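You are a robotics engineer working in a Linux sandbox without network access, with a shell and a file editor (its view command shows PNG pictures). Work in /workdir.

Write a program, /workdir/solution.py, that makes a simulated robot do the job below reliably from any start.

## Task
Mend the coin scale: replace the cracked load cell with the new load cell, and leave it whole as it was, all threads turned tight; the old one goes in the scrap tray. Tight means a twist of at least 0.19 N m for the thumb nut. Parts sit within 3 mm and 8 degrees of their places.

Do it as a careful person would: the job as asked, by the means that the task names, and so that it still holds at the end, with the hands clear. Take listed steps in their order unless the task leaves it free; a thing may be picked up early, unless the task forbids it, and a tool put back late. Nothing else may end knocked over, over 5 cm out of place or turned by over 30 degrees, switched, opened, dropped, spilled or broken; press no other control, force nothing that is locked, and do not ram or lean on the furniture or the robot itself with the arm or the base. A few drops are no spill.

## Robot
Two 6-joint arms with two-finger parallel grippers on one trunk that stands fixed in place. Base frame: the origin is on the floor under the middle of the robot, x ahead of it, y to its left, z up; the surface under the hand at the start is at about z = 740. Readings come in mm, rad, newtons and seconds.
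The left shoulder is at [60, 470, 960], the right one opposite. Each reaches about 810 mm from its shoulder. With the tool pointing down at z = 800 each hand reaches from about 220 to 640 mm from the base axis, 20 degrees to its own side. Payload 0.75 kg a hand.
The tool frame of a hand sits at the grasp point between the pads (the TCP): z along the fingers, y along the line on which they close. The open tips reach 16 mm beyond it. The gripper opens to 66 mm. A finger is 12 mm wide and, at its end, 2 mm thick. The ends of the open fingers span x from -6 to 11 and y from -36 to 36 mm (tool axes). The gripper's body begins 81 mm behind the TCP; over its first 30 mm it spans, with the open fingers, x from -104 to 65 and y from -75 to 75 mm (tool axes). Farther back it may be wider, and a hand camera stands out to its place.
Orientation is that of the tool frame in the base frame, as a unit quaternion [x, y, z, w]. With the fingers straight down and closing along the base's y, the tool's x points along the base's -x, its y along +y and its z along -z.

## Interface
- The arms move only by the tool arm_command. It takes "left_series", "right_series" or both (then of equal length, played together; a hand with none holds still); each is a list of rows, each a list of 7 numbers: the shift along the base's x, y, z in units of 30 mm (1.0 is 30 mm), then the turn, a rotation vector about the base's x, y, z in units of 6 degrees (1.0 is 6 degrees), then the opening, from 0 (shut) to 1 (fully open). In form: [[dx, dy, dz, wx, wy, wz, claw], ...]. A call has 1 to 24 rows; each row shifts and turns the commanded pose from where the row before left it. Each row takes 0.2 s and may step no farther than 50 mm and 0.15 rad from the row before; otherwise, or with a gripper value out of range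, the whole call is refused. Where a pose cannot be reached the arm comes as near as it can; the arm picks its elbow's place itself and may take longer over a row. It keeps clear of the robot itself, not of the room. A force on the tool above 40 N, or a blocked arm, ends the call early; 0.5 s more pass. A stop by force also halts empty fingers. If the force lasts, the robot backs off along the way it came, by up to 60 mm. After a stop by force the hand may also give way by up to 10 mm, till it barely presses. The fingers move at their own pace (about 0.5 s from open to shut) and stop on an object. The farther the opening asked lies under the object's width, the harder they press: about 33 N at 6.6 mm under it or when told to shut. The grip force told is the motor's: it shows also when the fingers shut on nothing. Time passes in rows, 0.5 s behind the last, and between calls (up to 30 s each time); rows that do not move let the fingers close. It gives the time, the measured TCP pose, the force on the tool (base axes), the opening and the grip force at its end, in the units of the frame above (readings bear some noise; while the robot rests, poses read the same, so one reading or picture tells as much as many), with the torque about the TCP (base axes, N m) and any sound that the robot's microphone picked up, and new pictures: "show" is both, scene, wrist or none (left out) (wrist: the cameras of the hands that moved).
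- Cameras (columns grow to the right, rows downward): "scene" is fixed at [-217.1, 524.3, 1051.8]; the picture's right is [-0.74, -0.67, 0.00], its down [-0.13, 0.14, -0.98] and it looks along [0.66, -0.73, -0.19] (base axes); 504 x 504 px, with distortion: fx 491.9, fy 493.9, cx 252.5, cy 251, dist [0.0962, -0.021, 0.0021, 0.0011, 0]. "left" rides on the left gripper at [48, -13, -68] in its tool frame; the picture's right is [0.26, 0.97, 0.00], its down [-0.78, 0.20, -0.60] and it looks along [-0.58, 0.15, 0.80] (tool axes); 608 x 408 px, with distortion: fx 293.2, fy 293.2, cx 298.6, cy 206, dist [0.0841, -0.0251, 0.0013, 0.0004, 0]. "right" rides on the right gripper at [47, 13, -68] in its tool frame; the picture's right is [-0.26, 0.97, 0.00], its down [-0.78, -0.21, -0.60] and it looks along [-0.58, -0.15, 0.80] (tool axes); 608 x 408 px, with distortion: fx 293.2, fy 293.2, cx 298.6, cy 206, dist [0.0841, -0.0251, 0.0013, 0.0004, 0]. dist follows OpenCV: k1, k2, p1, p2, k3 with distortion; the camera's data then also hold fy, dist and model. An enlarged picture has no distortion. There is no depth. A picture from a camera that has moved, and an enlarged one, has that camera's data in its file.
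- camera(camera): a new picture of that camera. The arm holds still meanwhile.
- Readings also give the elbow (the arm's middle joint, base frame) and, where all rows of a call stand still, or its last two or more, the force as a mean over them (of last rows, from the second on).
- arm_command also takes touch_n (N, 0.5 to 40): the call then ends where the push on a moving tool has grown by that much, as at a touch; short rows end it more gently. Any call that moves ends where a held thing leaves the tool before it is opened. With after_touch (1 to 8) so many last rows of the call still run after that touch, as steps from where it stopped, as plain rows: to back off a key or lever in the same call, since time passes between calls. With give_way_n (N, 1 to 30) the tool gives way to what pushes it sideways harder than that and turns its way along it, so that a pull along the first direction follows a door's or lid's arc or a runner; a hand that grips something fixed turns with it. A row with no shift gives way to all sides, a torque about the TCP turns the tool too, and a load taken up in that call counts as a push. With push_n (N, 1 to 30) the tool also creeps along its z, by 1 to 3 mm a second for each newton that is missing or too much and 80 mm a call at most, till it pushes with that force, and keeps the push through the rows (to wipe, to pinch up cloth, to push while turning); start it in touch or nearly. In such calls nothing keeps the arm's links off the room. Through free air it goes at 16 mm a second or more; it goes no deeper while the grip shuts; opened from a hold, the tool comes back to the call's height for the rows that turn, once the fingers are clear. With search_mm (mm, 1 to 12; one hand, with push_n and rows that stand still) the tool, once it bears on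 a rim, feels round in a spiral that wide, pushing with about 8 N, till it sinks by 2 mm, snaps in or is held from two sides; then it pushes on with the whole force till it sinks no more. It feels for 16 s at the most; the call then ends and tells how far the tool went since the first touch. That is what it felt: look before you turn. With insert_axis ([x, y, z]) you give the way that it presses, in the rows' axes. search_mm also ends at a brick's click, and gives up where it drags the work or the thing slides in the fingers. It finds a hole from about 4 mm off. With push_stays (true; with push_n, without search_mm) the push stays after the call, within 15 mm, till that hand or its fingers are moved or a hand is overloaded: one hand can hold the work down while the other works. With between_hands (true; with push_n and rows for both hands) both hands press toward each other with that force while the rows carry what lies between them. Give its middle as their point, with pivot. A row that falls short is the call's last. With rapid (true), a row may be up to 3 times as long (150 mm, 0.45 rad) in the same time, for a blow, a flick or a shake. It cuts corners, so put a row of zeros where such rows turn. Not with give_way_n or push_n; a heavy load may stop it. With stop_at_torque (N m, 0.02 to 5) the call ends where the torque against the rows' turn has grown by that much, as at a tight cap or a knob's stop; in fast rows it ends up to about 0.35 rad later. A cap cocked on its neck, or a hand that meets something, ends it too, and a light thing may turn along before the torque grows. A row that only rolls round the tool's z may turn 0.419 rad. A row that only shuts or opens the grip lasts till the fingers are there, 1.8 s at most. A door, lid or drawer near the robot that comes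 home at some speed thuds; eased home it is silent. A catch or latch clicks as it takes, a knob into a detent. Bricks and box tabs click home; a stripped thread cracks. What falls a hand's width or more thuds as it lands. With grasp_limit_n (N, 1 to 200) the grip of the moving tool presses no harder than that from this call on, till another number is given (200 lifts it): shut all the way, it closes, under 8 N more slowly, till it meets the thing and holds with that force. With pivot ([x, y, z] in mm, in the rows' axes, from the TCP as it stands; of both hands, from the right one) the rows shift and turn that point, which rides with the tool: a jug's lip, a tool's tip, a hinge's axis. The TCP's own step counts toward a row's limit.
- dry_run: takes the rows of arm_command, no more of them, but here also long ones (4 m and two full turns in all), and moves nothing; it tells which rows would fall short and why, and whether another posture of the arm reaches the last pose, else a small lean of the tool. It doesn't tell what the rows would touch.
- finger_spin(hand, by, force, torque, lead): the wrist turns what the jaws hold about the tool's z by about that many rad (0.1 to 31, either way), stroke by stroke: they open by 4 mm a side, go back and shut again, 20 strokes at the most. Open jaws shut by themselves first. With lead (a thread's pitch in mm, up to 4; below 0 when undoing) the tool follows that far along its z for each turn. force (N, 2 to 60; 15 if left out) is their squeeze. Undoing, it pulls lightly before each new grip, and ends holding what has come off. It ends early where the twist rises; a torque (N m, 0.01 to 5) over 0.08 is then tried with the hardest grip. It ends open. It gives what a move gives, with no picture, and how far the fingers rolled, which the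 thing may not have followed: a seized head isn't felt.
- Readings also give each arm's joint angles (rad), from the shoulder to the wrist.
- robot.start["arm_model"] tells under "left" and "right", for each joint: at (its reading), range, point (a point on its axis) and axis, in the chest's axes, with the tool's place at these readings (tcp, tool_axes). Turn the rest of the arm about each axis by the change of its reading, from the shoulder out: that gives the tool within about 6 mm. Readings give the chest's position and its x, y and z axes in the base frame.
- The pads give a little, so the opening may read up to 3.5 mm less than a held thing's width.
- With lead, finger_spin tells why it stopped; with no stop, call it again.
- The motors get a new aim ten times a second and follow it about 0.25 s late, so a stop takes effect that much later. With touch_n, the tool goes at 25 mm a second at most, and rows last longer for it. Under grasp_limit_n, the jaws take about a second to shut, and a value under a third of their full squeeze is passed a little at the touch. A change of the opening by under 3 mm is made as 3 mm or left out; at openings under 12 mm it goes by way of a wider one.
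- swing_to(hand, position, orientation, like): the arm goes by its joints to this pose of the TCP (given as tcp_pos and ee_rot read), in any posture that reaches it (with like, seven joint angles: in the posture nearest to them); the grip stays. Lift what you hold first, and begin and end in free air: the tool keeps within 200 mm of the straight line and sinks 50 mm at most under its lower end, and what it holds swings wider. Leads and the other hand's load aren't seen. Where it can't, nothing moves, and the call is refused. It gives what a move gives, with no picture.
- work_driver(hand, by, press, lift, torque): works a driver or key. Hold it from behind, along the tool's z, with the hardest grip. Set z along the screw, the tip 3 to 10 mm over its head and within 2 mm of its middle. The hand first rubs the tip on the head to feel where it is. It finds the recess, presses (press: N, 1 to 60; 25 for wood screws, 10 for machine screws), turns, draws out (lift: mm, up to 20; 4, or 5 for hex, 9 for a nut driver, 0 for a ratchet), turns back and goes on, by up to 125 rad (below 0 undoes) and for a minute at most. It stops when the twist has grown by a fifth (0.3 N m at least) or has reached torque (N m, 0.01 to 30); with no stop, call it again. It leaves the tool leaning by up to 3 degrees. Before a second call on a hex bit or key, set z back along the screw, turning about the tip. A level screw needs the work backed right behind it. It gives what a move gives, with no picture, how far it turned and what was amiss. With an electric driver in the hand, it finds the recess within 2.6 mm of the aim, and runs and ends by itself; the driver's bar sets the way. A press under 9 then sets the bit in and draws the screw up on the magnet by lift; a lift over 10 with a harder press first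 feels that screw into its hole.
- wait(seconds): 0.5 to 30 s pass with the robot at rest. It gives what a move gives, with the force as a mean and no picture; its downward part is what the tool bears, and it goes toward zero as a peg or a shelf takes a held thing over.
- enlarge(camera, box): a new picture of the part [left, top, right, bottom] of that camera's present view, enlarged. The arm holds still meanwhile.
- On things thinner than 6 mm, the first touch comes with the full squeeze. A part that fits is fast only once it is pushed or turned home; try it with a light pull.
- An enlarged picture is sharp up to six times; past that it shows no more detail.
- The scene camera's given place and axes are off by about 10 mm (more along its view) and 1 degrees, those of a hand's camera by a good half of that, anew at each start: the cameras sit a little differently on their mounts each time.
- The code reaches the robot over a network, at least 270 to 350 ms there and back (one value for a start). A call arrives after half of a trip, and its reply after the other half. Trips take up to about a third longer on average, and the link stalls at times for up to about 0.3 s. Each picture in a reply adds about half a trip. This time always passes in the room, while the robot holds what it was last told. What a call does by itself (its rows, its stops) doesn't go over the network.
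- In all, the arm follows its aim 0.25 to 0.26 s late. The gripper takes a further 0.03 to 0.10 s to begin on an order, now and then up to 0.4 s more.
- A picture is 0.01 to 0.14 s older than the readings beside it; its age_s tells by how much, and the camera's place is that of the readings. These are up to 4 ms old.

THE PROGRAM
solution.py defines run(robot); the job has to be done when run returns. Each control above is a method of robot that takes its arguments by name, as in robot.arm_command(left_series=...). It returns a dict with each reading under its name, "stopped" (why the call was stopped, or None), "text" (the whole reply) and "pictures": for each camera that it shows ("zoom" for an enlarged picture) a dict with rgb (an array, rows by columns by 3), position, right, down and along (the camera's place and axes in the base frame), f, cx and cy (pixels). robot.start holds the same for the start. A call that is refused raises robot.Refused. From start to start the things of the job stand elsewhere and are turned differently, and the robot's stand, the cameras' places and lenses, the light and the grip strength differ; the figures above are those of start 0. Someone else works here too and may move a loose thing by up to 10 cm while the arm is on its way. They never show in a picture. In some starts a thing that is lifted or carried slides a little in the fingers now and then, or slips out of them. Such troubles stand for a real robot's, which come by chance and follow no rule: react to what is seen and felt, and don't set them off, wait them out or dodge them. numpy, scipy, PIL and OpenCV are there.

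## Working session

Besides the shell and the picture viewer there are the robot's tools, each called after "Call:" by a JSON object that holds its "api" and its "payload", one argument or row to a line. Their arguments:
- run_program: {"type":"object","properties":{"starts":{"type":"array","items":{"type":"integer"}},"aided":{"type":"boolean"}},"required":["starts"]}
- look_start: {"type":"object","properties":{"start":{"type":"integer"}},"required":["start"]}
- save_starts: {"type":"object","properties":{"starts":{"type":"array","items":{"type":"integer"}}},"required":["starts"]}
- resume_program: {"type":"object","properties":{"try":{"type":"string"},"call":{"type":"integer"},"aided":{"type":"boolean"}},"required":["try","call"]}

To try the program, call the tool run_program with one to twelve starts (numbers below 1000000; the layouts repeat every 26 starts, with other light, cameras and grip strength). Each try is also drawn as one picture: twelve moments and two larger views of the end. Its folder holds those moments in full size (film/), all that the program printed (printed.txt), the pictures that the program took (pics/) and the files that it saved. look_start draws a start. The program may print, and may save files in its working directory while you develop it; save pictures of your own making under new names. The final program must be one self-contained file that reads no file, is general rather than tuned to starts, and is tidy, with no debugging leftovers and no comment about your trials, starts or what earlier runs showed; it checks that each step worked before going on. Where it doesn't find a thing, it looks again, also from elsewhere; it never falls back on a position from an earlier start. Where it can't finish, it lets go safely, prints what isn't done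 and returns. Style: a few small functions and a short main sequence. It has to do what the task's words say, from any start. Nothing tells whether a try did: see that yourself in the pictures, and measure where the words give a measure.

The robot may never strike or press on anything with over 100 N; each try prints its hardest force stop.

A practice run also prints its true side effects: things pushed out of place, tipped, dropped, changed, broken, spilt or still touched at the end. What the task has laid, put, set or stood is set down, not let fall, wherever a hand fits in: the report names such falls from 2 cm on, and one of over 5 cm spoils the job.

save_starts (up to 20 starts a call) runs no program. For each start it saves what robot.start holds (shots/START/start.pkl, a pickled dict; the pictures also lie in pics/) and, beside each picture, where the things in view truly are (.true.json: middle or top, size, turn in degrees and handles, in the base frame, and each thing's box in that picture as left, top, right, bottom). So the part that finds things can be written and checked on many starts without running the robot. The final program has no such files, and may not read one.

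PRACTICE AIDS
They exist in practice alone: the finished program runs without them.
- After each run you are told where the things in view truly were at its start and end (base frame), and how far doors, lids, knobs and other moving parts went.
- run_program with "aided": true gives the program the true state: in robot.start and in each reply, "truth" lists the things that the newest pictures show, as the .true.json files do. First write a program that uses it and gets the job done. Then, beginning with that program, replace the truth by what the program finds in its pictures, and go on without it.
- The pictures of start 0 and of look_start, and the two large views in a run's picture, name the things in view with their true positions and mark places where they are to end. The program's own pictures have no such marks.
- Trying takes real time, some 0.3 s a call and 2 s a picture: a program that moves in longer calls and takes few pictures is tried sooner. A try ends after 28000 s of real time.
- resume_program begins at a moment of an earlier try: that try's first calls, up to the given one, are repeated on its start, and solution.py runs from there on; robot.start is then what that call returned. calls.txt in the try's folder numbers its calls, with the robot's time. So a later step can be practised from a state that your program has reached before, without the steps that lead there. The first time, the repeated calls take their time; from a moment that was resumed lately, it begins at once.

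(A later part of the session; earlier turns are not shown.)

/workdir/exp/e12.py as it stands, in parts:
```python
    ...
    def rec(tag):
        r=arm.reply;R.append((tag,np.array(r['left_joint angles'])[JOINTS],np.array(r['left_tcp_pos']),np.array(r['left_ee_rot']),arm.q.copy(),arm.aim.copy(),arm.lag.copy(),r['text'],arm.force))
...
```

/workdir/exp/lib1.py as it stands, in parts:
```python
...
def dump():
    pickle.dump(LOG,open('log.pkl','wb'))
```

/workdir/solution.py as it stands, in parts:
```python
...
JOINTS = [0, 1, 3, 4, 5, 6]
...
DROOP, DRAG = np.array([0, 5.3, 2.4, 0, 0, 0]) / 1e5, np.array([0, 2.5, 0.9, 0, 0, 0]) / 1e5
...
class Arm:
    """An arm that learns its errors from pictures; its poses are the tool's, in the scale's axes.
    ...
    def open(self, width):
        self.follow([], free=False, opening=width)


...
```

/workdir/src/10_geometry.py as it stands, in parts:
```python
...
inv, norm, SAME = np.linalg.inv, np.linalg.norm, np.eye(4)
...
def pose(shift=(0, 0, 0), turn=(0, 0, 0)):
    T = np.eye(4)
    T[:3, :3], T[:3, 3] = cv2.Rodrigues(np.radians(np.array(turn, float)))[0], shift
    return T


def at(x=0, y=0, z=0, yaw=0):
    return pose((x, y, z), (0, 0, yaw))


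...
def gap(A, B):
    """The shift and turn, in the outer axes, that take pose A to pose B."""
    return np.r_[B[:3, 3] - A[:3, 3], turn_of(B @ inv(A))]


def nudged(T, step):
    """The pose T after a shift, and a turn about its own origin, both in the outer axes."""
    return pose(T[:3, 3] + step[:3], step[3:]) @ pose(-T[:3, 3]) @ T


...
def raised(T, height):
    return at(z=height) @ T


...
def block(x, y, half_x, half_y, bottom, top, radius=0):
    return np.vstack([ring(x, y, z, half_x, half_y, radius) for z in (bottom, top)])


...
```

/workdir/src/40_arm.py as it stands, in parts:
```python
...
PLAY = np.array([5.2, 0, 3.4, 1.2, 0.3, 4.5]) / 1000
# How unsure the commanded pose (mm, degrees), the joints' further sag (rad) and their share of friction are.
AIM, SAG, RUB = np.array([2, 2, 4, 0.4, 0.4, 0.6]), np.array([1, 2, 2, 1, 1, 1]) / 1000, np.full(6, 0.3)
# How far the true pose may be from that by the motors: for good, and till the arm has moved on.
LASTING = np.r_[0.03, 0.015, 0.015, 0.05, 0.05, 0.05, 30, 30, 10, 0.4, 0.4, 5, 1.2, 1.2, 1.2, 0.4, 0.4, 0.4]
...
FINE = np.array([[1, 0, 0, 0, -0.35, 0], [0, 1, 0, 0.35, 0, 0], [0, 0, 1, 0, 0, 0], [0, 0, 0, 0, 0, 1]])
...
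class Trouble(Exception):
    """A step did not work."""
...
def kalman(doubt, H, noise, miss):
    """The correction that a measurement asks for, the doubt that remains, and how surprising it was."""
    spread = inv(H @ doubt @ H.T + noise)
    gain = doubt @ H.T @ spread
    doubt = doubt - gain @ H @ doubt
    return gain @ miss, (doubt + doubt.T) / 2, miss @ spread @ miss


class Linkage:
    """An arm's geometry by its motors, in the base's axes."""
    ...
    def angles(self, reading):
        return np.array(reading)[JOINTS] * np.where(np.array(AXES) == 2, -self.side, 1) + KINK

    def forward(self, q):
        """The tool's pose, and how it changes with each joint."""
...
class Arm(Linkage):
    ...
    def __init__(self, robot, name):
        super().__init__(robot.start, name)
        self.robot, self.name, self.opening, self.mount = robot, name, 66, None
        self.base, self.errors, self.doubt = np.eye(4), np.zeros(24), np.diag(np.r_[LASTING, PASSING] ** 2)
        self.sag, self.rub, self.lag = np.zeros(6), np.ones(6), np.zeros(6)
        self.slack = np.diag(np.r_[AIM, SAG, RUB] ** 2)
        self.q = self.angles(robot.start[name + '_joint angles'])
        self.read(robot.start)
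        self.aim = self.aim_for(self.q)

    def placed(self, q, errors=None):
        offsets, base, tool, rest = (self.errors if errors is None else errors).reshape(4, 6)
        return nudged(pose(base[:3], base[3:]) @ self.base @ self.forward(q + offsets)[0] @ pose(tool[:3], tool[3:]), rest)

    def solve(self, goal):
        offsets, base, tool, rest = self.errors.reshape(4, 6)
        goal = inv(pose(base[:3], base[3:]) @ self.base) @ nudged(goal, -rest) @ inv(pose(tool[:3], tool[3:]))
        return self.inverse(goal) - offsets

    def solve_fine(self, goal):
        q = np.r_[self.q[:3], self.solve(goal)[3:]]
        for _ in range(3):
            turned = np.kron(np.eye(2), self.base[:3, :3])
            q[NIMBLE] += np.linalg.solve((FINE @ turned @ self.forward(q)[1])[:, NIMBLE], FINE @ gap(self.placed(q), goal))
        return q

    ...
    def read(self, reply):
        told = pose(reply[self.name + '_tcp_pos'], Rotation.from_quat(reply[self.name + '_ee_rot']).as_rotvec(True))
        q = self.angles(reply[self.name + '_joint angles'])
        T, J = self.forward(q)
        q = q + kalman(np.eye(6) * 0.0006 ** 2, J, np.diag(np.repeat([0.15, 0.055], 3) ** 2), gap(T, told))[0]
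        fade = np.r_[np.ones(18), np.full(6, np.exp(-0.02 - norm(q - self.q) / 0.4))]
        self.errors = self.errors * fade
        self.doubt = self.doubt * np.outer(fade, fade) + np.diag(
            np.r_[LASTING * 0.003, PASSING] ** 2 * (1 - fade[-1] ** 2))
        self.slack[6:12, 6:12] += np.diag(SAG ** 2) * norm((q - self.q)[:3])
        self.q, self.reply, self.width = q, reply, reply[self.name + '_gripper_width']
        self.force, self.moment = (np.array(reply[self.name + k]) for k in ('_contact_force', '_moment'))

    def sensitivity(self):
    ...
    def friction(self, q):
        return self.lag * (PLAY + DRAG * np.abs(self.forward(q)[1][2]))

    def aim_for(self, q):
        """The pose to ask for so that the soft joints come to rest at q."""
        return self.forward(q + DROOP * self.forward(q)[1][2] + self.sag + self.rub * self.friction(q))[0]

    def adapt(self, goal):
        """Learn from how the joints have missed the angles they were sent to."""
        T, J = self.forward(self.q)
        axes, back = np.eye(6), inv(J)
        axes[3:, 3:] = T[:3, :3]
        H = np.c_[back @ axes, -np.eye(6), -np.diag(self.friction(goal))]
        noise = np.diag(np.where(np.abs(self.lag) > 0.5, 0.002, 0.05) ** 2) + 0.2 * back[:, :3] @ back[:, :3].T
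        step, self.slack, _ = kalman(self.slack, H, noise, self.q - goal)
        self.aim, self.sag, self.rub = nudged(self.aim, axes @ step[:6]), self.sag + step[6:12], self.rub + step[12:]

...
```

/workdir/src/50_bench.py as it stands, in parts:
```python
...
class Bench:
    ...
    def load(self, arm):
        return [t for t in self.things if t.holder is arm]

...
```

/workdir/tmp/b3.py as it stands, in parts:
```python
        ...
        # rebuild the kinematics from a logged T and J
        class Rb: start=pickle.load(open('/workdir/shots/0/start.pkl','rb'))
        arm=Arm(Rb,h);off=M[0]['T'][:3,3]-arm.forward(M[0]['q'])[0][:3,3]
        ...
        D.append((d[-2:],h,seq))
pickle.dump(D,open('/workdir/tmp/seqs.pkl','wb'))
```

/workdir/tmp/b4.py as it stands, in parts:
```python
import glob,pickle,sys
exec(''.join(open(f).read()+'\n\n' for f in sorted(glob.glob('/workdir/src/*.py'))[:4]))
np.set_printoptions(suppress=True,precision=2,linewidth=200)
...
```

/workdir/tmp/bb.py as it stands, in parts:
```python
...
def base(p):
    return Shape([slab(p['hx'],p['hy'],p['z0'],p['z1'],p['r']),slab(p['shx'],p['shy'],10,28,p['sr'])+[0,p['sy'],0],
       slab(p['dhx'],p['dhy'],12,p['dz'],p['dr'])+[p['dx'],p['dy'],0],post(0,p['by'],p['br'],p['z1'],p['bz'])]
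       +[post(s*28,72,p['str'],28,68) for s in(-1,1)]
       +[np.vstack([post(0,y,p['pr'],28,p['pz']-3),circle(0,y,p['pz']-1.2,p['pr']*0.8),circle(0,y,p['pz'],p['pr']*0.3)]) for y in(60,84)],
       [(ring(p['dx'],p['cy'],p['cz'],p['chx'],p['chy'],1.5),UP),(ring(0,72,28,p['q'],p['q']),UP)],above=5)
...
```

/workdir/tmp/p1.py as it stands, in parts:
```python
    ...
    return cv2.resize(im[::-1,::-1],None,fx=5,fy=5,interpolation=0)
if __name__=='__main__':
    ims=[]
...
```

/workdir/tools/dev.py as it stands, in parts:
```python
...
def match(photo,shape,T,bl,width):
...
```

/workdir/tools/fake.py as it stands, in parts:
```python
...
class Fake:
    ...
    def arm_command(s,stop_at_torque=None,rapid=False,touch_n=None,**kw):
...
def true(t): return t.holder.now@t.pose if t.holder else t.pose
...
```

```bash
cd /workdir; cat > tmp/b5.py <<'E'
import glob,pickle,sys
exec(''.join(open(f).read()+'\n\n' for f in sorted(glob.glob('/workdir/src/*.py'))[:4]))
np.set_printoptions(suppress=True,precision=2,linewidth=200)
D=pickle.load(open('/workdir/tmp/seqs.pkl','rb'))
class Rb: start=pickle.load(open('/workdir/shots/0/start.pkl','rb'))
def conv(a,j): jj=np.zeros(7);jj[JOINTS]=j;return a.angles(jj)
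PAR=dict(AIM=AIM,SAG=SAG,RUB=RUB,SAG0=SAG*1.5,R=np.full(6,0.002),W=0.2,T=0.0,TB=0.0,stuck=0.05)
def replay(P,verbose=None):
    out=[]
    for name,h,seq in D:
        a=Arm(Rb,h);sg=np.where(np.array(AXES)==2,-a.side,1);S=np.diag(np.r_[P['AIM'],P['SAG0'],P['RUB']]**2)
        for i,e in enumerate(seq):
            q,goal,a.lag=conv(a,e['q']),conv(a,e['goal']),e['lag']*sg
            a.aim=a.forward(conv(a,e['pre']))[0] if e['inc'] is None else nudged(a.aim,e['inc'])
            d=norm((q-a.q)[:3]);S[6:12,6:12]+=np.diag(P['SAG']**2)*d;S[:3,:3]+=np.eye(3)*P['TB']**2
            a.q=q
            if e['stop']: a.aim=a.forward(q+0.7*DROOP*a.forward(q)[1][2])[0];S[:6,:6]+=np.diag(P['AIM']**2);continue
            if not e['free']: continue
            T,J=a.forward(q);fr=a.friction(q)
            ask=a.forward(q+DROOP*J[2]+a.sag+a.rub*fr)
            miss=-np.linalg.solve(ask[1],gap(ask[0],a.aim))
            axes,back=np.eye(6),inv(J);axes[3:,3:]=T[:3,:3]
            H=np.c_[back@axes,-np.eye(6),-np.diag(fr)];mv=np.abs(a.lag)>0.5
            noise=np.diag(np.where(mv,P['R'],P['stuck'])**2)+P['W']*back[:,:3]@back[:,:3].T
            step,S2,sur=kalman(S,H,noise,miss)
            old=J@(q-goal);new=J@(miss*mv)
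            if e['F'][2]<8 and sur<P.get('gate',60):
                S=S2;a.aim,a.sag,a.rub=nudged(a.aim,axes@step[:6]),a.sag+step[6:12],a.rub+step[12:]
            ll=sur+np.linalg.slogdet((H@S@H.T+noise)[np.ix_(mv,mv)]*1e6)[1] if mv.any() else 0
            if verbose==name+h[0]: print(e['call'],'n%-2d'%e['n'],'bend %.2f'%q[2],''.join('-0+'[int(round(v))+1] for v in a.lag),'miss',(miss*1000).round(),'old',old[:3],'new',new[:3],'sur %.0f'%sur,'sag',(a.sag*1000).round(1),'rub',a.rub,'Fz',e['F'][2])
            if i>6 and e['F'][2]<8: out.append(np.r_[e['n'],mv[1:3].all(),q[2],old[:3],new[:3],sur,ll,mv[1],miss*1000*np.where(mv,1,np.nan)])
    return np.array(out)
def report(O):
    for nm,m in (('long',(O[:,0]>3)&(O[:,1]>0)),('short both',(O[:,0]<=3)&(O[:,1]>0)),('shoulder only',(O[:,1]==0)&(O[:,11]>0))):
        for b,mm in (('bent',O[:,2]>0.75),('stretched',O[:,2]<=0.75)):
            o=O[m&mm];f=lambda v:np.percentile(np.abs(v),[68,95],axis=0).T.ravel()
            print('%-14s %-9s %4d'%(nm,b,len(o)),'old',f(o[:,3:6]),'new',f(o[:,6:9]),'sur',np.percentile(o[:,9],[50,95,99]),'j',np.nanpercentile(np.abs(o[:,12:]),68,axis=0))
if __name__=='__main__':
    report(replay(PAR,sys.argv[1] if len(sys.argv)>1 else None))
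E
python3 tmp/b5.py
```

```text
long           bent       783 old [0.98 2.17 0.99 1.95 1.09 2.39] new [0.89 1.8  0.85 1.65 0.96 2.08] sur [ 6.09 19.73 29.87] j [2.5  3.22 4.7  2.86 4.47 4.23]
long           stretched  316 old [1.02 2.23 0.89 1.81 1.41 2.64] new [0.77 1.7  0.81 1.62 1.   2.23] sur [ 5.69 23.71 36.23] j [ 1.43  7.13 13.46  2.36  8.71  3.16]
short both     bent       199 old [1.03 2.35 0.86 1.74 1.88 3.06] new [0.75 1.89 0.61 1.4  1.24 2.02] sur [ 5.74 20.71 31.02] j [1.61 3.58 5.19 3.5  4.51 4.02]
short both     stretched  154 old [1.13 2.35 1.14 2.18 2.01 4.32] new [0.88 1.84 0.8  1.78 1.62 3.67] sur [ 7.23 29.06 39.05] j [ 1.53  5.61 11.63  2.71  9.13  3.74]
shoulder only  bent        76 old [0.97 2.06 0.84 1.51 1.35 2.89] new [0.76 1.43 0.74 1.28 1.49 3.12] sur [ 4.29 19.13 26.74] j [4.57 2.99  nan 2.91 4.14 4.86]
shoulder only  stretched  369 old [1.16 2.24 1.13 1.99 2.16 4.09] new [1.22 3.55 1.31 3.35 3.52 7.92] sur [ 4.01 16.03 26.9 ] j [1.69 5.91  nan 2.38 7.52 3.59]
numpy/lib/_nanfunctions_impl.py:1617: RuntimeWarning: All-NaN slice encountered
  return fnb._ureduce(a,
```

```bash
cd /workdir; cat > tmp/b6.py <<'E'
exec(open('/workdir/tmp/b5.py').read().split("if __name__")[0])
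import warnings;warnings.simplefilter('ignore')
D[:]=[d for d in D if len(d[2])>60][::2]
P=dict(PAR,TB=0.02);P={k:np.array(v,float) for k,v in P.items()}
def score(P):
    O=replay(P);return np.minimum(O[:,10],80).mean()
best=score(P);print(best)
keys=[('R',i) for i in range(6)]+[('SAG',i) for i in range(6)]+[('W',()),('TB',()),('RUB',slice(None)),('SAG0',slice(None))]
import time;t0=time.time()
for f in (1.6,1.3):
  for k,i in keys:
    for g in (f,1/f):
        imp=False
        while time.time()-t0<500:
            Q={a:b.copy() for a,b in P.items()};Q[k][i]*=g;s=score(Q)
            if s<best-0.005: best,P,imp=s,Q,True
            else: break
        if imp: break
  print(best,{k:(v*(1000 if k in('R','SAG','SAG0') else 1)).round(2) for k,v in P.items()},flush=True)
report(replay(P));pickle.dump(P,open('/workdir/tmp/P.pkl','wb'))
E
python3 tmp/b6.py
```

```text
17.528842481938153
6.533192019753097 {'AIM': array([2. , 2. , 4. , 0.4, 0.4, 0.6]), 'SAG': array([ 42.95, 219.9 , 219.9 , 175.92, 450.36, 450.36]), 'RUB': array([0.3, 0.3, 0.3, 0.3, 0.3, 0.3]), 'SAG0': array([1.5, 3. , 3. , 1.5, 1.5, 1.5]), 'R': array([0.78, 0.78, 0.31, 2.  , 3.2 , 3.2 ]), 'W': np.float64(0.0), 'T': np.float64(0.0), 'TB': np.float64(0.02), 'stuck': np.float64(0.05)}
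-88.80045046069559 {'AIM': array([2. , 2. , 4. , 0.4, 0.4, 0.6]), 'SAG': array([ 55.83, 285.87, 219.9 , 297.31, 761.11, 450.36]), 'RUB': array([0.23, 0.23, 0.23, 0.23, 0.23, 0.23]), 'SAG0': array([1.5, 3. , 3. , 1.5, 1.5, 1.5]), 'R': array([0., 0., 0., 0., 0., 0.]), 'W': np.float64(0.0), 'T': np.float64(0.0), 'TB': np.float64(0.03), 'stuck': np.float64(0.05)}
long           bent       516 old [0.92 2.1  0.9  1.83 1.06 2.24] new [1.14 2.73 1.14 2.73 1.36 2.76] sur [0.01 0.07 0.1 ] j [ 4.21  4.06  6.31  5.09  6.63 12.17]
long           stretched  143 old [0.99 2.29 0.82 1.74 1.32 2.49] new [1.1  2.92 1.32 3.25 1.6  4.36] sur [0.01 0.1  0.18] j [ 1.95  7.54 13.07  3.48  9.68  5.48]
short both     bent        56 old [1.06 2.15 0.91 1.84 2.11 3.03] new [1.29 2.16 0.75 1.83 2.04 3.42] sur [0.02 0.23 0.34] j [1.34 4.84 6.18 4.2  6.95 5.29]
short both     stretched   37 old [0.91 1.86 0.96 1.53 2.07 3.59] new [0.56 1.8  0.72 1.68 2.22 4.99] sur [0.07 0.39 0.55] j [ 1.39  7.12 11.79  2.78  9.79  4.53]
shoulder only  bent        37 old [0.98 2.15 0.97 1.81 1.4  4.1 ] new [0.87 1.84 0.6  1.98 1.3  2.94] sur [0.03 0.2  0.29] j [9.15 2.97  nan 4.27 5.47 6.47]
shoulder only  stretched  126 old [1.14 2.35 1.11 2.23 2.44 5.51] new [1.27 4.58 1.4  4.02 4.11 8.65] sur [0.08 0.61 1.19] j [0.92 6.83  nan 2.66 9.91 4.41]
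```

```bash
cd /workdir; python3 - <<'E'
s=open('tmp/b5.py').read()
s=s.replace("            ll=sur+np.linalg.slogdet((H@S@H.T+noise)[np.ix_(mv,mv)]*1e6)[1] if mv.any() else 0\n","")
s=s.replace("            old=J@","            C=(H@S@H.T+noise)[np.ix_(mv,mv)];ll=miss[mv]@inv(C)@miss[mv]+np.linalg.slogdet(C*1e6)[1] if mv.any() else 0\n            old=J@")
open('tmp/b5.py','w').write(s)
E
python3 tmp/b6.py
```

```text
18.216919353165075
16.462646554440976 {'AIM': array([2. , 2. , 4. , 0.4, 0.4, 0.6]), 'SAG': array([0.62, 0.78, 0.78, 1.  , 0.62, 0.62]), 'RUB': array([0.3, 0.3, 0.3, 0.3, 0.3, 0.3]), 'SAG0': array([1.5, 3. , 3. , 1.5, 1.5, 1.5]), 'R': array([0.78, 1.25, 1.25, 2.  , 3.2 , 3.2 ]), 'W': np.float64(0.51), 'T': np.float64(0.0), 'TB': np.float64(0.13), 'stuck': np.float64(0.05)}
16.192035497723108 {'AIM': array([2. , 2. , 4. , 0.4, 0.4, 0.6]), 'SAG': array([0.22, 0.36, 0.36, 0.77, 0.48, 0.48]), 'RUB': array([0.39, 0.39, 0.39, 0.39, 0.39, 0.39]), 'SAG0': array([1.5, 3. , 3. , 1.5, 1.5, 1.5]), 'R': array([0.46, 0.74, 0.74, 2.  , 2.46, 3.2 ]), 'W': np.float64(0.51), 'T': np.float64(0.0), 'TB': np.float64(0.13), 'stuck': np.float64(0.05)}
long           bent       516 old [0.92 2.1  0.9  1.83 1.06 2.24] new [0.76 1.55 0.72 1.47 0.76 1.66] sur [ 4.78 12.91 19.18] j [2.29 2.73 4.27 2.64 3.98 3.84]
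long           stretched  143 old [0.99 2.29 0.82 1.74 1.32 2.49] new [0.68 1.4  0.78 1.5  0.82 1.78] sur [ 4.36 12.84 17.24] j [ 1.45  6.8  12.58  2.15  7.91  2.8 ]
short both     bent        56 old [1.06 2.15 0.91 1.84 2.11 3.03] new [0.61 1.32 0.61 1.55 1.17 1.87] sur [ 3.85 12.69 16.  ] j [1.65 3.2  4.8  3.3  4.33 3.91]
short both     stretched   37 old [0.91 1.86 0.96 1.53 2.07 3.59] new [0.57 1.01 0.68 1.36 1.84 2.6 ] sur [ 6.63 18.63 22.5 ] j [1.24 6.91 9.97 2.4  8.97 3.37]
shoulder only  bent        37 old [0.98 2.15 0.97 1.81 1.4  4.1 ] new [0.82 1.2  0.63 1.21 1.52 2.99] sur [ 2.58 11.31 13.72] j [2.84 3.15  nan 2.95 4.73 4.42]
shoulder only  stretched  126 old [1.14 2.35 1.11 2.23 2.44 5.51] new [1.26 3.29 1.35 3.09 3.42 7.37] sur [ 2.3  10.32 21.42] j [0.47 5.48  nan 2.51 7.33 3.32]
```

```bash
cd /workdir; cat > tmp/b7.py <<'E'
import glob,pickle,sys
exec(''.join(open(f).read()+'\n\n' for f in sorted(glob.glob('/workdir/src/*.py'))[:4]))
np.set_printoptions(suppress=True,precision=2,linewidth=200)
R,S=pickle.load(open(glob.glob(f'/workdir/runs/023*/rec.pkl')[0],'rb'))
k=Linkage(S,'left');X=[]
for tag,j,p,quat,*_ in R:
    jj=np.zeros(7);jj[JOINTS]=j;q=k.angles(jj);told=pose(p,Rotation.from_quat(quat).as_rotvec(True))
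    X.append((tag,q,gap(k.forward(q)[0],told),told))
tags=[x[0] for x in X];Q=np.array([x[1] for x in X]);N=np.array([x[2] for x in X])
i=0
while i<len(X):
    j=i
    while j<len(X) and tags[j]==tags[i]: j+=1
    if j-i>15:
        q=Q[i+2:j];n=N[i+1:j-1];n0=N[i+2:j];J=k.forward(q.mean(0))[1];c=(q-q.mean(0))@J.T
        print(tags[i],'bend %.2f'%q[0,2],'joint sd',q.std(0)*1000,'cart sd',c.std(0),'noise sd',n.std(0))
        nj=np.linalg.solve(J,(n-n.mean(0)).T).T;nj0=np.linalg.solve(J,(n0-n0.mean(0)).T).T
        print('   corr with previous reading noise',[round(np.corrcoef(q[:,a],nj[:,a])[0,1],2) for a in range(6)],'sd',nj.std(0)*1000)
        print('   corr with same reading noise',[round(np.corrcoef(q[:,a],nj0[:,a])[0,1],2) for a in range(6)])
        print('   lag-1 autocorr',[round(np.corrcoef(q[1:,a],q[:-1,a])[0,1],2) for a in range(6)])
    i=j
E
python3 tmp/b7.py | sed 's/np.float64//g'
```

```text
grip bend 0.76 joint sd [0.   0.93 0.69 0.   3.27 0.5 ] cart sd [0.49 0.5  0.6  0.16 0.16 0.03] noise sd [0.22 0.32 0.34 0.07 0.07 0.03]
   corr with previous reading noise [(-0.0), (0.38), (0.02), (nan), (-0.48), (-0.02)] sd [0.54 0.95 1.57 0.8  1.23 0.52]
   corr with same reading noise [(0.0), (0.09), (-0.09), (nan), (-0.1), (-0.21)]
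   lag-1 autocorr [(nan), (0.84), (0.33), (nan), (0.4), (0.89)]
inout bend 0.78 joint sd [0.   2.59 4.55 0.   2.14 0.  ] cart sd [0.42 0.43 0.65 0.05 0.05 0.  ] noise sd [0.19 0.31 0.4  0.09 0.06 0.  ]
   corr with previous reading noise [(-0.0), (-0.04), (-0.0), (nan), (-0.06), (nan)] sd [0.56 1.27 2.26 0.47 2.31 0.6 ]
   corr with same reading noise [(-0.0), (-0.08), (-0.18), (nan), (-0.37), (nan)]
   lag-1 autocorr [(1.0), (0.46), (0.43), (nan), (0.34), (nan)]
grip bend 0.36 joint sd [0.83 1.18 3.35 0.   5.42 1.  ] cart sd [0.57 0.57 1.33 0.13 0.12 0.05] noise sd [0.22 0.26 0.24 0.04 0.03 0.05]
   corr with previous reading noise [(-0.5), (0.2), (0.04), (nan), (0.22), (-0.51)] sd [0.52 1.46 3.11 0.53 2.17 0.81]
   corr with same reading noise [(-0.82), (0.22), (-0.64), (nan), (-0.57), (-0.84)]
   lag-1 autocorr [(0.83), (0.8), (0.13), (nan), (-0.15), (0.76)]
inout bend 0.37 joint sd [ 0.99  5.29 10.98  0.    5.6   0.77] cart sd [0.45 0.74 0.62 0.04 0.04 0.06] noise sd [0.31 0.31 0.43 0.06 0.04 0.06]
   corr with previous reading noise [(-0.83), (-0.02), (-0.16), (0.0), (-0.21), (-0.73)] sd [0.79 2.13 4.02 0.47 2.75 0.76]
   corr with same reading noise [(-0.95), (-0.41), (-0.45), (-0.0), (-0.53), (-0.91)]
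   lag-1 autocorr [(0.93), (0.37), (0.46), (nan), (0.44), (0.87)]
numpy/lib/_function_base_impl.py:3065: RuntimeWarning: invalid value encountered in divide
  c /= stddev[:, None]
numpy/lib/_function_base_impl.py:3066: RuntimeWarning: invalid value encountered in divide
  c /= stddev[None, :]
```

```bash
cd /workdir; cat > tmp/b8.py <<'E'
exec(open('/workdir/tmp/b5.py').read().split("if __name__")[0])
P=pickle.load(open('/workdir/tmp/P.pkl','rb'))
for n in('48l','42l','40r','43r'):
    print(n,[ (e['call'],e['stop'][:30]) for nm,h,s in D if nm+h[0]==n for e in s if e['stop']])
    replay(P,n)
E
python3 tmp/b8.py > tmp/o1; python3 - <<'E'
import re
calls=[]
for l in open('/workdir/tmp/o1'):
    if re.match(r'4\d[lr] ',l): calls=[int(c) for c in re.findall(r'\((\d+),',l)];print(l[:300]);continue
    c=int(l.split()[0])
    if any(0<c-k<=5 for k in calls): print(l.rstrip()[:135])
E
python3 - <<'E'
import pickle,numpy as np
D=pickle.load(open('/workdir/tmp/seqs.pkl','rb'))
for n,h,s in D:
    f=np.array([e['F'][2] for e in s if e['free']]);print(n,h,np.percentile(f,[0,5,50,95,99,100]).round(1))
E
```

```text
48l [(377, 'stopped in row 3 (left hand): '), (388, 'stopped in row 6 (left hand): '), (398, 'stopped in row 6 (left hand): '), (407, 'stopped in row 7 (left hand): '), (417, 'stopped in row 5 (left hand): '), (426, 'stopped in row 8 (left hand): '), (436, 'stopped in row 6 (left hand): '), (447, 's
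378 n3  bend 1.22 0--0+0 miss [ -1.  -1.  -1.  -1.   1. -18.] old [-2.49  0.7  -3.1 ] new [ 0.28 -0.23  0.7 ] sur 0 sag [-1.6  1.8 -1.3
380 n4  bend 0.96 ++-++- miss [  4.  -2.   5.  -6.  -7. -11.] old [ 0.17  0.95 -0.02] new [ 0.91  0.63 -0.27] sur 5 sag [-1.7  1.7 -1.3
382 n2  bend 0.97 -+++-+ miss [-1.  0. -2.  2. -3. -5.] old [ 1.4  -0.98  1.12] new [ 1.08 -0.79  0.55] sur 5 sag [-1.6  1.7 -1.3  0.1 
389 n3  bend 0.96 0--0+0 miss [ -3.  -3.   1.   5.  -3. -16.] old [-0.99  0.18 -0.79] new [ 0.59 -0.38  1.46] sur 1 sag [-1.6  1.8 -1.3
391 n5  bend 1.22 --++-- miss [ 1.  1. -3. -2.  2. -9.] old [ 1.03 -0.62  0.77] new [ 0.51 -0.2   0.25] sur 2 sag [-1.7  1.7 -1.2  0.2 
393 n2  bend 1.23 -+++-+ miss [-3.  2. -5.  5.  9. -9.] old [-0.45 -0.32  1.68] new [-0.63 -0.08  0.4 ] sur 10 sag [-1.7  1.7 -1.1  0.3
399 n3  bend 1.24 0--0+0 miss [ -2.  -3.   1.   1.  -4. -19.] old [-0.82  0.37 -0.91] new [ 0.47 -0.33  1.07] sur 1 sag [-1.7  1.7 -1.2
401 n6  bend 0.95 ++-++- miss [ -2.   1.  -1.   5.  -0. -19.] old [0.17 0.47 0.7 ] new [ 0.19 -0.29 -0.05] sur 3 sag [-1.7  1.7 -1.1  0
403 n2  bend 0.96 0++0-+ miss [ 1. -2. -2. -4.  4. -1.] old [ 0.35 -0.49  2.5 ] new [-0.01 -0.02  1.52] sur 2 sag [-1.7  1.8 -1.2  0.2 
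408 n3  bend 0.95 0--0+0 miss [ -3.  -1.  -5.   1.   4. -13.] old [-1.29 -0.52  0.45] new [ 0.6  -0.44  1.99] sur 0 sag [-1.6  1.9 -1.2
410 n6  bend 1.23 --++-- miss [ -4.  -2.   2.   8.  -3. -18.] old [ 0.31 -0.91  1.32] new [-0.21 -0.29  0.37] sur 6 sag [-1.6  1.9 -1.4
412 n2  bend 1.23 0++0-+ miss [-2. -1.  0. -2. -2.  2.] old [ 0.13 -1.5   2.04] new [ 0.32 -0.24  0.36] sur 1 sag [-1.6  1.9 -1.4  0.  
418 n3  bend 1.23 0--0+0 miss [ -4.  -1.  -3.  -1.   2. -15.] old [-1.72 -0.61 -0.54] new [ 0.51 -0.42  1.23] sur 0 sag [-1.6  1.9 -1.3
420 n6  bend 0.96 ++-++- miss [ -3.  -2.   3.  -2.  -1. -16.] old [-1.42 -0.62  1.16] new [-1.41 -1.31  0.36] sur 2 sag [-1.6  1.9 -1.3
422 n2  bend 0.96 ++++-+ miss [ 0.  0. -4. -2.  5.  5.] old [ 1.01 -0.76  2.42] new [-0.01 -0.28  0.89] sur 3 sag [-1.6  2.  -1.4  0.1 
427 n3  bend 0.95 0--0+0 miss [ -3.  -1.  -5.   3.   6. -19.] old [-0.51 -0.12  0.67] new [ 0.41 -0.32  2.21] sur 0 sag [-1.6  2.1 -1.4
429 n6  bend 1.22 --++-- miss [ -1.   4.  -7.  -1.   3. -11.] old [ 1.56 -1.27  0.88] new [ 0.39 -1.21 -0.23] sur 2 sag [-1.6  2.  -1.3
431 n2  bend 1.23 0++0-+ miss [-0.  0. -0.  1.  1. -6.] old [ 0.09 -0.01  1.56] new [-0.11  0.07 -0.11] sur 2 sag [-1.6  2.  -1.3  0.4 
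437 n3  bend 1.23 0--0+0 miss [-2.  0. -4.  3.  6. -8.] old [-0.59  0.72 -1.04] new [ 0.15 -0.17  1.05] sur 0 sag [-1.6  2.  -1.3  0.5 
439 n3  bend 1.20 0--0+0 miss [ -1.  -6.  11.   1. -15.  -7.] old [ 0.62  0.26 -0.58] new [ 0.27 -0.08 -0.23] sur 12 sag [-1.7  2.1 -1.
440 n3  bend 1.22 0++--- miss [-1.  3. -7. -0.  8. -5.] old [ 0.67 -0.5   2.24] new [ 0.07 -0.18  0.47] sur 4 sag [-1.6  2.1 -1.2  0.8 
448 n3  bend 1.23 0--0+0 miss [ -1.  -0.  -4.  -2.   2. -19.] old [-0.54  0.91 -2.66] new [ 0.68 -0.56  1.26] sur 0 sag [-1.6  2.1 -1.3
450 n4  bend 0.96 ++--+- miss [ -0.  -1.   4.  -2.  -6. -19.] old [ 0.04  0.86 -0.54] new [-0.34 -0.42 -0.55] sur 4 sag [-1.7  2.1 -1.2
452 n2  bend 0.97 0++--+ miss [ 0. -0. -1. -3.  1.  3.] old [ 0.57 -0.87  1.41] new [-0.08 -0.74  0.52] sur 2 sag [-1.7  2.1 -1.2  0.9 
457 n3  bend 0.97 0--0+0 miss [  1.  -2.  -2.   3.  -1. -18.] old [-1.69  0.44 -3.25] new [ 0.92 -0.63  1.69] sur 1 sag [-1.7  2.1 -1.2
42l [(568, 'stopped in row 13 (left hand):'), (578, 'stopped in row 3 (left hand): '), (588, 'stopped in row 8 (left hand): '), (598, 'stopped in row 3 (left hand): ')]

569 n3  bend 0.72 0--0+0 miss [  1.  -4.  -6.   1.   4. -22.] old [-0.19 -0.7   3.65] new [ 0.77 -0.82  4.06] sur 2 sag [ 2.7 -1.1 -2.4
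571 n2  bend 0.65 ++--++ miss [  3.  -7.  11.   2.  -6. -16.] old [-0.17  0.91  2.01] new [0.68 1.98 0.46] sur 5 sag [ 2.6 -1.1 -2.4  0
573 n2  bend 0.68 0++0-+ miss [ 4. -5.  8. -1. -6. -2.] old [1.16 0.61 1.57] new [-0.07  0.09  0.82] sur 3 sag [ 2.6 -1.1 -2.4  0.2  2.
579 n3  bend 0.67 0--0+0 miss [  3. -14.  13.   1. -15. -12.] old [-0.84  1.21 -4.75] new [ 0.8  -0.8   3.68] sur 5 sag [ 2.6 -1.1 -2.4
581 n5  bend 0.52 -+-+-- miss [ 4. -1.  2. -3. -3. -9.] old [-0.62 -0.14 -1.19] new [ 1.26  1.29 -0.51] sur 2 sag [ 2.6 -1.1 -2.4  0.2 
583 n2  bend 0.51 -+++-+ miss [ -1.  11. -20.   5.  18.  -2.] old [ 0.35 -0.03  0.22] new [ 0.33  0.63 -0.47] sur 15 sag [ 2.5 -1.1 -2.
589 n2  bend 0.75 0---++ miss [  6.  -1.  -8.   5.  -1. -11.] old [ -3.49  -0.03 -11.15] new [ 2.4  -1.22  3.11] sur 4 sag [ 2.5 -0.9 -
591 n8  bend 0.68 -+--+- miss [ 6.  3. -5. -0.  3.  1.] old [-3.06 -2.56 -2.12] new [ 2.54  1.92 -0.02] sur 3 sag [ 2.4 -0.9 -2.3  0.4 
593 n2  bend 0.67 ++0+-- miss [-1.  0. -7.  1.  3. -2.] old [-0.04 -1.63  1.7 ] new [-0.63  0.21 -0.13] sur 1 sag [ 2.5 -1.  -2.4  0.4 
599 n3  bend 0.67 0--0+0 miss [  1.   2. -13.  -1.  10.  -7.] old [-0.44  0.01 -3.07] new [ 0.77 -0.84  2.83] sur 1 sag [ 2.4 -0.9 -2.3
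601 n20 bend 2.05 +-+-++ miss [ 5. -4.  2. -5. -1. -3.] old [-0.44 -0.16 -0.04] new [-0.2   0.34  0.54] sur 5 sag [ 2.1 -0.9 -2.4  1.4 
40r [(1399, 'stopped in row 7 (right hand):')]

1400 n3  bend 0.52 0--0++ miss [ -1. -11.  -1.   1.   4.   2.] old [-0.81 -0.3   7.8 ] new [0.27 0.29 6.79] sur 4 sag [-1.4  2.5 -0.1  
1401 n23 bend 2.19 --+-+- miss [  5.   3.   4.  -5. -10.   8.] old [ 4.32 -0.47  3.24] new [ 1.16  0.14 -1.59] sur 4 sag [-1.6  3.4 -0.
43r [(62, 'stopped in row 1 (right hand):')]

63 n3  bend 0.82 0--0+0 miss [-1. -7.  3.  4. -5.  2.] old [ -3.15  -3.66 -12.27] new [0.56 0.57 2.63] sur 2 sag [ 0.4  0.5  0.   0.2 -
64 n11 bend 0.92 +-++++ miss [-1. -2.  3.  3. -8. -4.] old [ 0.54  0.78 -1.88] new [0.58 0.95 0.26] sur 3 sag [ 0.5  0.8  0.3 -0.3 -0.8
66 n15 bend 0.82 -+---- miss [ 3. -1.  5. -2. -5.  6.] old [-1.43 -0.64 -1.28] new [-0.96  1.01 -1.21] sur 3 sag [ 0.4  1.1  0.5 -0.2 -
40 left [-4.  -2.4  0.2  1.9  2.   2.6]
40 right [-4.  -3.  -0.5  1.7  2.3  2.6]
41 left [-3.7 -2.5 -0.4  2.   2.7  3.3]
41 right [-3.6 -2.2 -0.2  1.8  2.1  2.1]
42 left [-4.6 -2.8 -0.2  1.9  2.3  2.6]
42 right [-4.5 -3.1  0.3  2.2  2.4  2.4]
43 right [-4.3 -3.2  0.4  9.1 19.8 21. ]
44 left [-3.4 -2.4 -0.2  1.6  1.9  2. ]
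44 right [-3.5 -2.1  0.   1.3  1.9  2.1]
45 left [-2.4 -1.6 -0.3  1.3  1.7  1.8]
45 right [-3.9 -1.9 -0.1  1.6  2.1  2.8]
46 left [-3.8 -2.1 -0.1  1.5  2.   2.1]
46 right [-3.3 -1.2  0.2  1.8  2.3  2.5]
48 left [-4.2 -3.2 -0.2  2.1  2.5  2.7]
48 right [-3.5 -2.8 -0.1  2.   2.2  2.3]
49 left [-3.8 -2.9  0.   1.9  2.4  2.4]
49 right [-4.3 -2.7 -0.4  2.2  2.6  2.8]
50 left [-3.9 -2.2 -0.2  1.8  2.1  2.3]
50 right [-3.8 -1.4  0.1  1.3  1.7  2. ]
51 left [-3.8 -2.9  0.1  2.1  2.5  3.1]
51 right [-3.9 -1.8 -0.1  1.4  2.   2.3]
```

```bash
cd /workdir; python3 - <<'E'
import json,glob,numpy as np,collections
A=collections.defaultdict(list)
for d in sorted(glob.glob('shots/*'),key=lambda s:int(s.split('/')[1])):
    T={}
    for f in glob.glob(d+'/pics/*.true.json'):
        for t in json.load(open(f))['things']: T[t['name']]=t
    if 'coin scale base' not in T: continue
    o=np.array(T['coin scale base']['centre'][:2])
    for n,t in T.items(): A[n].append((d.split('/')[1],np.r_[np.array(t.get('centre',t.get('top',[0,0,0])))[:3]-np.r_[o,749]].round().tolist(),t.get('size'),round(t.get('yaw',0))))
for n,v in A.items():
    print(n,len(v),v[0][2]);print('   ',sorted(set((tuple(x[1]),x[3]) for x in v))[:30])
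E
```

```text
new load cell 40 [130.0, 22.0, 33.0]
    [((-164.0, 226.0, 16.0), -174), ((-156.0, 204.0, 16.0), 38), ((-135.0, 217.0, 22.0), -69), ((-130.0, 235.0, 22.0), -90), ((-110.0, 242.0, 20.0), -78), ((-92.0, 226.0, 20.0), -115), ((-88.0, 215.0, 16.0), -12), ((-82.0, 233.0, 20.0), -151), ((-75.0, 213.0, 16.0), 149), ((-58.0, 240.0, 16.0), -156), ((-57.0, 225.0, 16.0), 83), ((-56.0, 204.0, 16.0), 163), ((-51.0, 246.0, 16.0), 33), ((-45.0, 211.0, 16.0), -87), ((-45.0, 232.0, 16.0), 177), ((-42.0, 222.0, 16.0), -179), ((-42.0, 230.0, 16.0), -66), ((-37.0, 210.0, 16.0), -56), ((-36.0, 217.0, 16.0), -106), ((-36.0, 225.0, 16.0), -155), ((-32.0, 247.0, 16.0), -121), ((-25.0, 232.0, 16.0), -21), ((-17.0, 226.0, 16.0), -151), ((-14.0, 214.0, 16.0), -79), ((-8.0, 230.0, 16.0), 87), ((10.0, 230.0, 16.0), 108)]
clamp plate 40 [28.0, 78.0, 9.0]
    [((0.0, 72.0, 54.0), -90)]
scoop carrier 31 [60.0, 30.0, 20.0]
    [((0.0, -25.0, 60.0), -90)]
coin scoop 40 [104.0, 57.0, 27.0]
    [((0.0, -25.0, 76.0), -90)]
thumb nut 40 [26.0, 26.0, 13.0]
    [((28.0, 72.0, 65.0), -90)]
cracked load cell 40 [130.0, 22.0, 33.0]
    [((0.0, 27.0, 44.0), -90)]
scrap 38 [184.0, 94.0]
    [((-115.0, -250.0, 4.0), -90)]
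scrap tray 40 [190.0, 100.0, 30.0]
    [((-115.0, -250.0, 15.0), -90)]
repair job board 40 [740.0, 290.0, 15.0]
    [((-45.0, 0.0, -2.0), -90)]
coin scale base 40 [216.0, 136.0, 68.0]
    [((0.0, 0.0, 34.0), -90)]
leaflet 30 [420.0, 193.0, 265.0]
    [((222.0, 72.0, 124.0), -88), ((223.0, -14.0, 124.0), -87), ((231.0, 66.0, 124.0), -86), ((233.0, 1.0, 124.0), -90), ((233.0, 96.0, 124.0), -96), ((239.0, -24.0, 124.0), -90), ((239.0, 78.0, 124.0), -95), ((242.0, 6.0, 124.0), -86), ((243.0, 3.0, 124.0), -83), ((244.0, 31.0, 124.0), -87), ((244.0, 32.0, 124.0), -87), ((246.0, 20.0, 124.0), -97), ((246.0, 84.0, 124.0), -93), ((249.0, 99.0, 124.0), -97), ((250.0, -5.0, 124.0), -93), ((251.0, 56.0, 124.0), -97), ((255.0, -6.0, 124.0), -87), ((261.0, 0.0, 124.0), -89), ((262.0, -12.0, 124.0), -92), ((266.0, -29.0, 124.0), -92), ((267.0, -32.0, 124.0), -89), ((273.0, 46.0, 124.0), -91)]
duster 5 None
    [((260.0, -328.0, 12.0), 0)]
```

View /workdir/runs/020_start49/film.png

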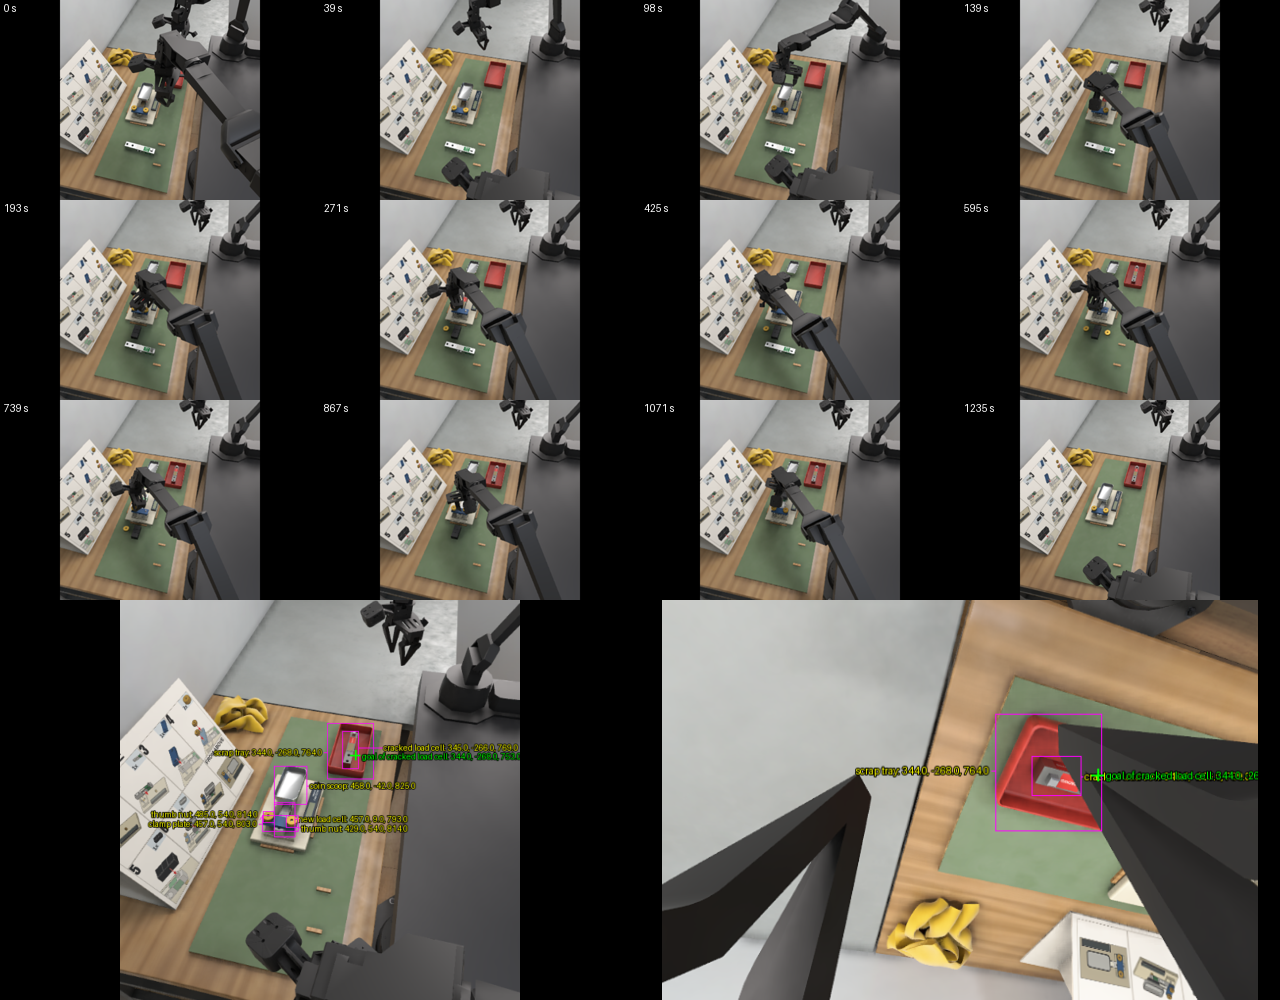

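```bash
cd /workdir; cat tools/sub.py; python3 - <<'E'
import re
p='src/40_arm.py';s=open(p).read()
def rep(a,b):
    global s
    assert s.count(a)==1,(s.count(a),a)
    s=s.replace(a,b)
rep('''# How unsure the commanded pose (mm, degrees), the joints' further sag (rad) and their share of friction are.
AIM, SAG, RUB = np.array([2, 2, 4, 0.4, 0.4, 0.6]), np.array([1, 2, 2, 1, 1, 1]) / 1000, np.full(6, 0.3)
''','''# How unsure the commanded pose (mm, degrees), the joints' further sag (rad) and their friction are at first,
# how much the joints scatter at the end of a move, and how far a stop upsets their aims (rad).
SLACK = np.r_[2, 2, 4, 0.4, 0.4, 0.6, np.array([1.5, 3, 3, 1.5, 1.5, 1.5]) / 1000, np.full(6, 0.35)]
SCATTER, UPSET = np.array([[0.8, 1, 1, 2, 2.5, 3], [3, 7, 7, 3, 5, 15]]) / 1000
''')
rep('''        self.sag, self.rub, self.lag = np.zeros(6), np.ones(6), np.zeros(6)
        self.slack = np.diag(np.r_[AIM, SAG, RUB] ** 2)
''','''        self.sag, self.rub, self.lag, self.slack = np.zeros(6), np.ones(6), np.zeros(6), np.diag(SLACK ** 2)
''')
rep('''        self.slack[6:12, 6:12] += np.diag(SAG ** 2) * norm((q - self.q)[:3])
''','''        self.slack += np.diag(np.r_[SLACK[:6] ** 2 / 300, SLACK[6:12] ** 2 * norm((q - self.q)[:3]) / 20, np.zeros(6)])
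''')
s=s[:s.index('    def adapt(self, goal):')]+'''    def swayed(self):
        """How the joints give way to a change of the commanded pose: a shift, and a turn about the tool's axes."""
        T, J = self.forward(self.q)
        return inv(J) @ np.block([[np.eye(3), np.zeros((3, 3))], [np.zeros((3, 3)), T[:3, :3]]])

    def adapt(self, goal):
        """Learn from how the joints that have moved missed the angles they were sent to."""
        sway = self.swayed()
        noise = np.diag(np.where(np.abs(self.lag) > 0.5, SCATTER, 0.05) ** 2) + 0.5 * sway[:, :3] @ sway[:, :3].T
        step, self.slack, _ = kalman(self.slack, np.c_[sway, -np.eye(6), -np.diag(self.friction(goal))], noise, self.q - goal)
        self.aim = pose(step[:3]) @ self.aim @ pose(turn=step[3:6])
        self.sag, self.rub = self.sag + step[6:12], (self.rub + step[12:]).clip(0.3, 2.5)

    def halt(self):
        """A stop sets the commanded pose anew, to about where it bears the arm's weight."""
        upset = inv(self.swayed()) * UPSET
        self.aim, self.lag = self.forward(self.q + 0.85 * DROOP * self.forward(self.q)[1][2])[0], np.zeros(6)
        self.slack[:6, :6] += upset @ upset.T

    def rows_to(self, q):
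        aim = self.aim_for(q)
        step, self.aim = gap(self.aim, aim), aim
        count = int(max(norm(step[:3]) / 48, norm(step[3:]) / 25)) + 1
        return [[*(step[:3] / 30 / count), *(step[3:] / 6 / count), self.opening / 66]] * count

    def follow(self, path, free=True, opening=None, **options):
        """Open or shut the fingers, then run through these joint angles; gives the reason for a stop.

        Each joint is led by its friction; one that is to stand still is eased to where friction holds it best."""
        path, rows = np.unwrap([self.q, *path], axis=0).clip(*(self.limits + [0.04, -0.04]).T), []
        self.lag = self.lag * ((np.ptp(path, axis=0) > 0.001) & (opening is None))
        if opening is not None:
            rows += self.rows_to(self.q)
            self.opening = min(opening, 66)
            rows += self.rows_to(self.q)
        for step, q in zip(np.diff(path, axis=0), path[1:]):
            self.lag = np.clip(self.lag + step / 0.002, -1, 1)
            rows += self.rows_to(q)
        for part in np.array_split(np.array(rows), (len(rows) + 23) // 24):
            rapid = {'rapid': True} if norm(part[:, 3:6], axis=1).max() > 1.4 else {}
            self.read(self.robot.arm_command(**{self.name + '_series': part.tolist()}, **rapid, **options))
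            if self.reply['stopped']:
                self.halt()
                return self.reply['stopped']
        if free and not self.pressing:
            self.adapt(path[-1])
        return None

    @property
    def pressing(self):
        return self.reply[self.name + '_contact_force'][2] > 5

    def line(self, start, goal, pace=30):
        """Poses along a straight line, with a soft start and end; the hand turns as the joints would have it."""
        first, last = self.solve(start), self.solve(goal)
        turns = np.abs(last - first) @ [1, 0, 0, 1, 1, 0.4]
        count, poses = int(1.4 * max(norm(gap(start, goal)[:3]) / pace, turns / 0.12)) + 1, []
        for t in (1 - np.cos(np.arange(1, count + 1) / count * np.pi)) / 2:
            poses.append(self.placed(first + t * (last - first)))
            poses[-1][:3, 3] = start[:3, 3] + t * (goal[:3, 3] - start[:3, 3])
        return poses

    def move(self, *goals, pace=30, **options):
        way = [T for a, b in zip((self.now,) + goals, goals) for T in self.line(a, b, pace)]
        return self.follow([self.solve(T) for T in way], **options)

    def press(self, goals):
        """Make a fine step to each of these poses, which the held thing may be kept from."""
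        return self.follow([self.solve_fine(goal) for goal in goals], free=False)

    def run_up(self, goal):
        """A pose a little above the goal and nearer the shoulder: on the way from there all joints move."""
        inward = (self.base @ self.shoulder)[:2, 3] - goal[:2, 3]
        return at(*(2.5 * inward / norm(inward)), 7) @ goal

    def trim(self, goal, within, height):
        """Creep up on a pose in free air, sideways and in height; tells whether it was there already."""
        for count in range(4):
            miss = FINE @ gap(self.now, goal)
            if abs(miss[2]) < height and norm(miss * [1, 1, 0, 0.8]) < within:
                return count == 0
            if abs(miss[2]) < height and norm(gap(self.now, goal)[3:5]) < 1.5:
                self.follow([self.solve_fine(raised(goal, -miss[2]))])
            else:
                self.move(self.run_up(goal), goal, pace=6)
        if norm(gap(self.now, goal)[:3]) > 5:
            raise Trouble(f'the {self.name} hand cannot get to its place')
        return False

    def open(self, width):
        self.follow([], free=False, opening=width)
'''
rep('''        self.force, self.moment = (np.array(reply[self.name + k]) for k in ('_contact_force', '_moment'))
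''','')
rep('''        q = np.r_[self.q[:3], self.solve(goal)[3:]]
        for _ in range(3):
            turned = np.kron(np.eye(2), self.base[:3, :3])
''','''        q, turned = np.r_[self.q[:3], self.solve(goal)[3:]], np.kron(np.eye(2), self.base[:3, :3])
        for _ in range(3):
''')
open(p,'w').write(s)
E
grep -n "force\|moment" src/*.py
```

```text
def sub(f,a,b):
    f='/workdir/src/'+f if not f.startswith('/') else f
    s=open(f).read();assert s.count(a)==1,(f,a,s.count(a));open(f,'w').write(s.replace(a,b))
src/40_arm.py:198:        return self.reply[self.name + '_contact_force'][2] > 5
```

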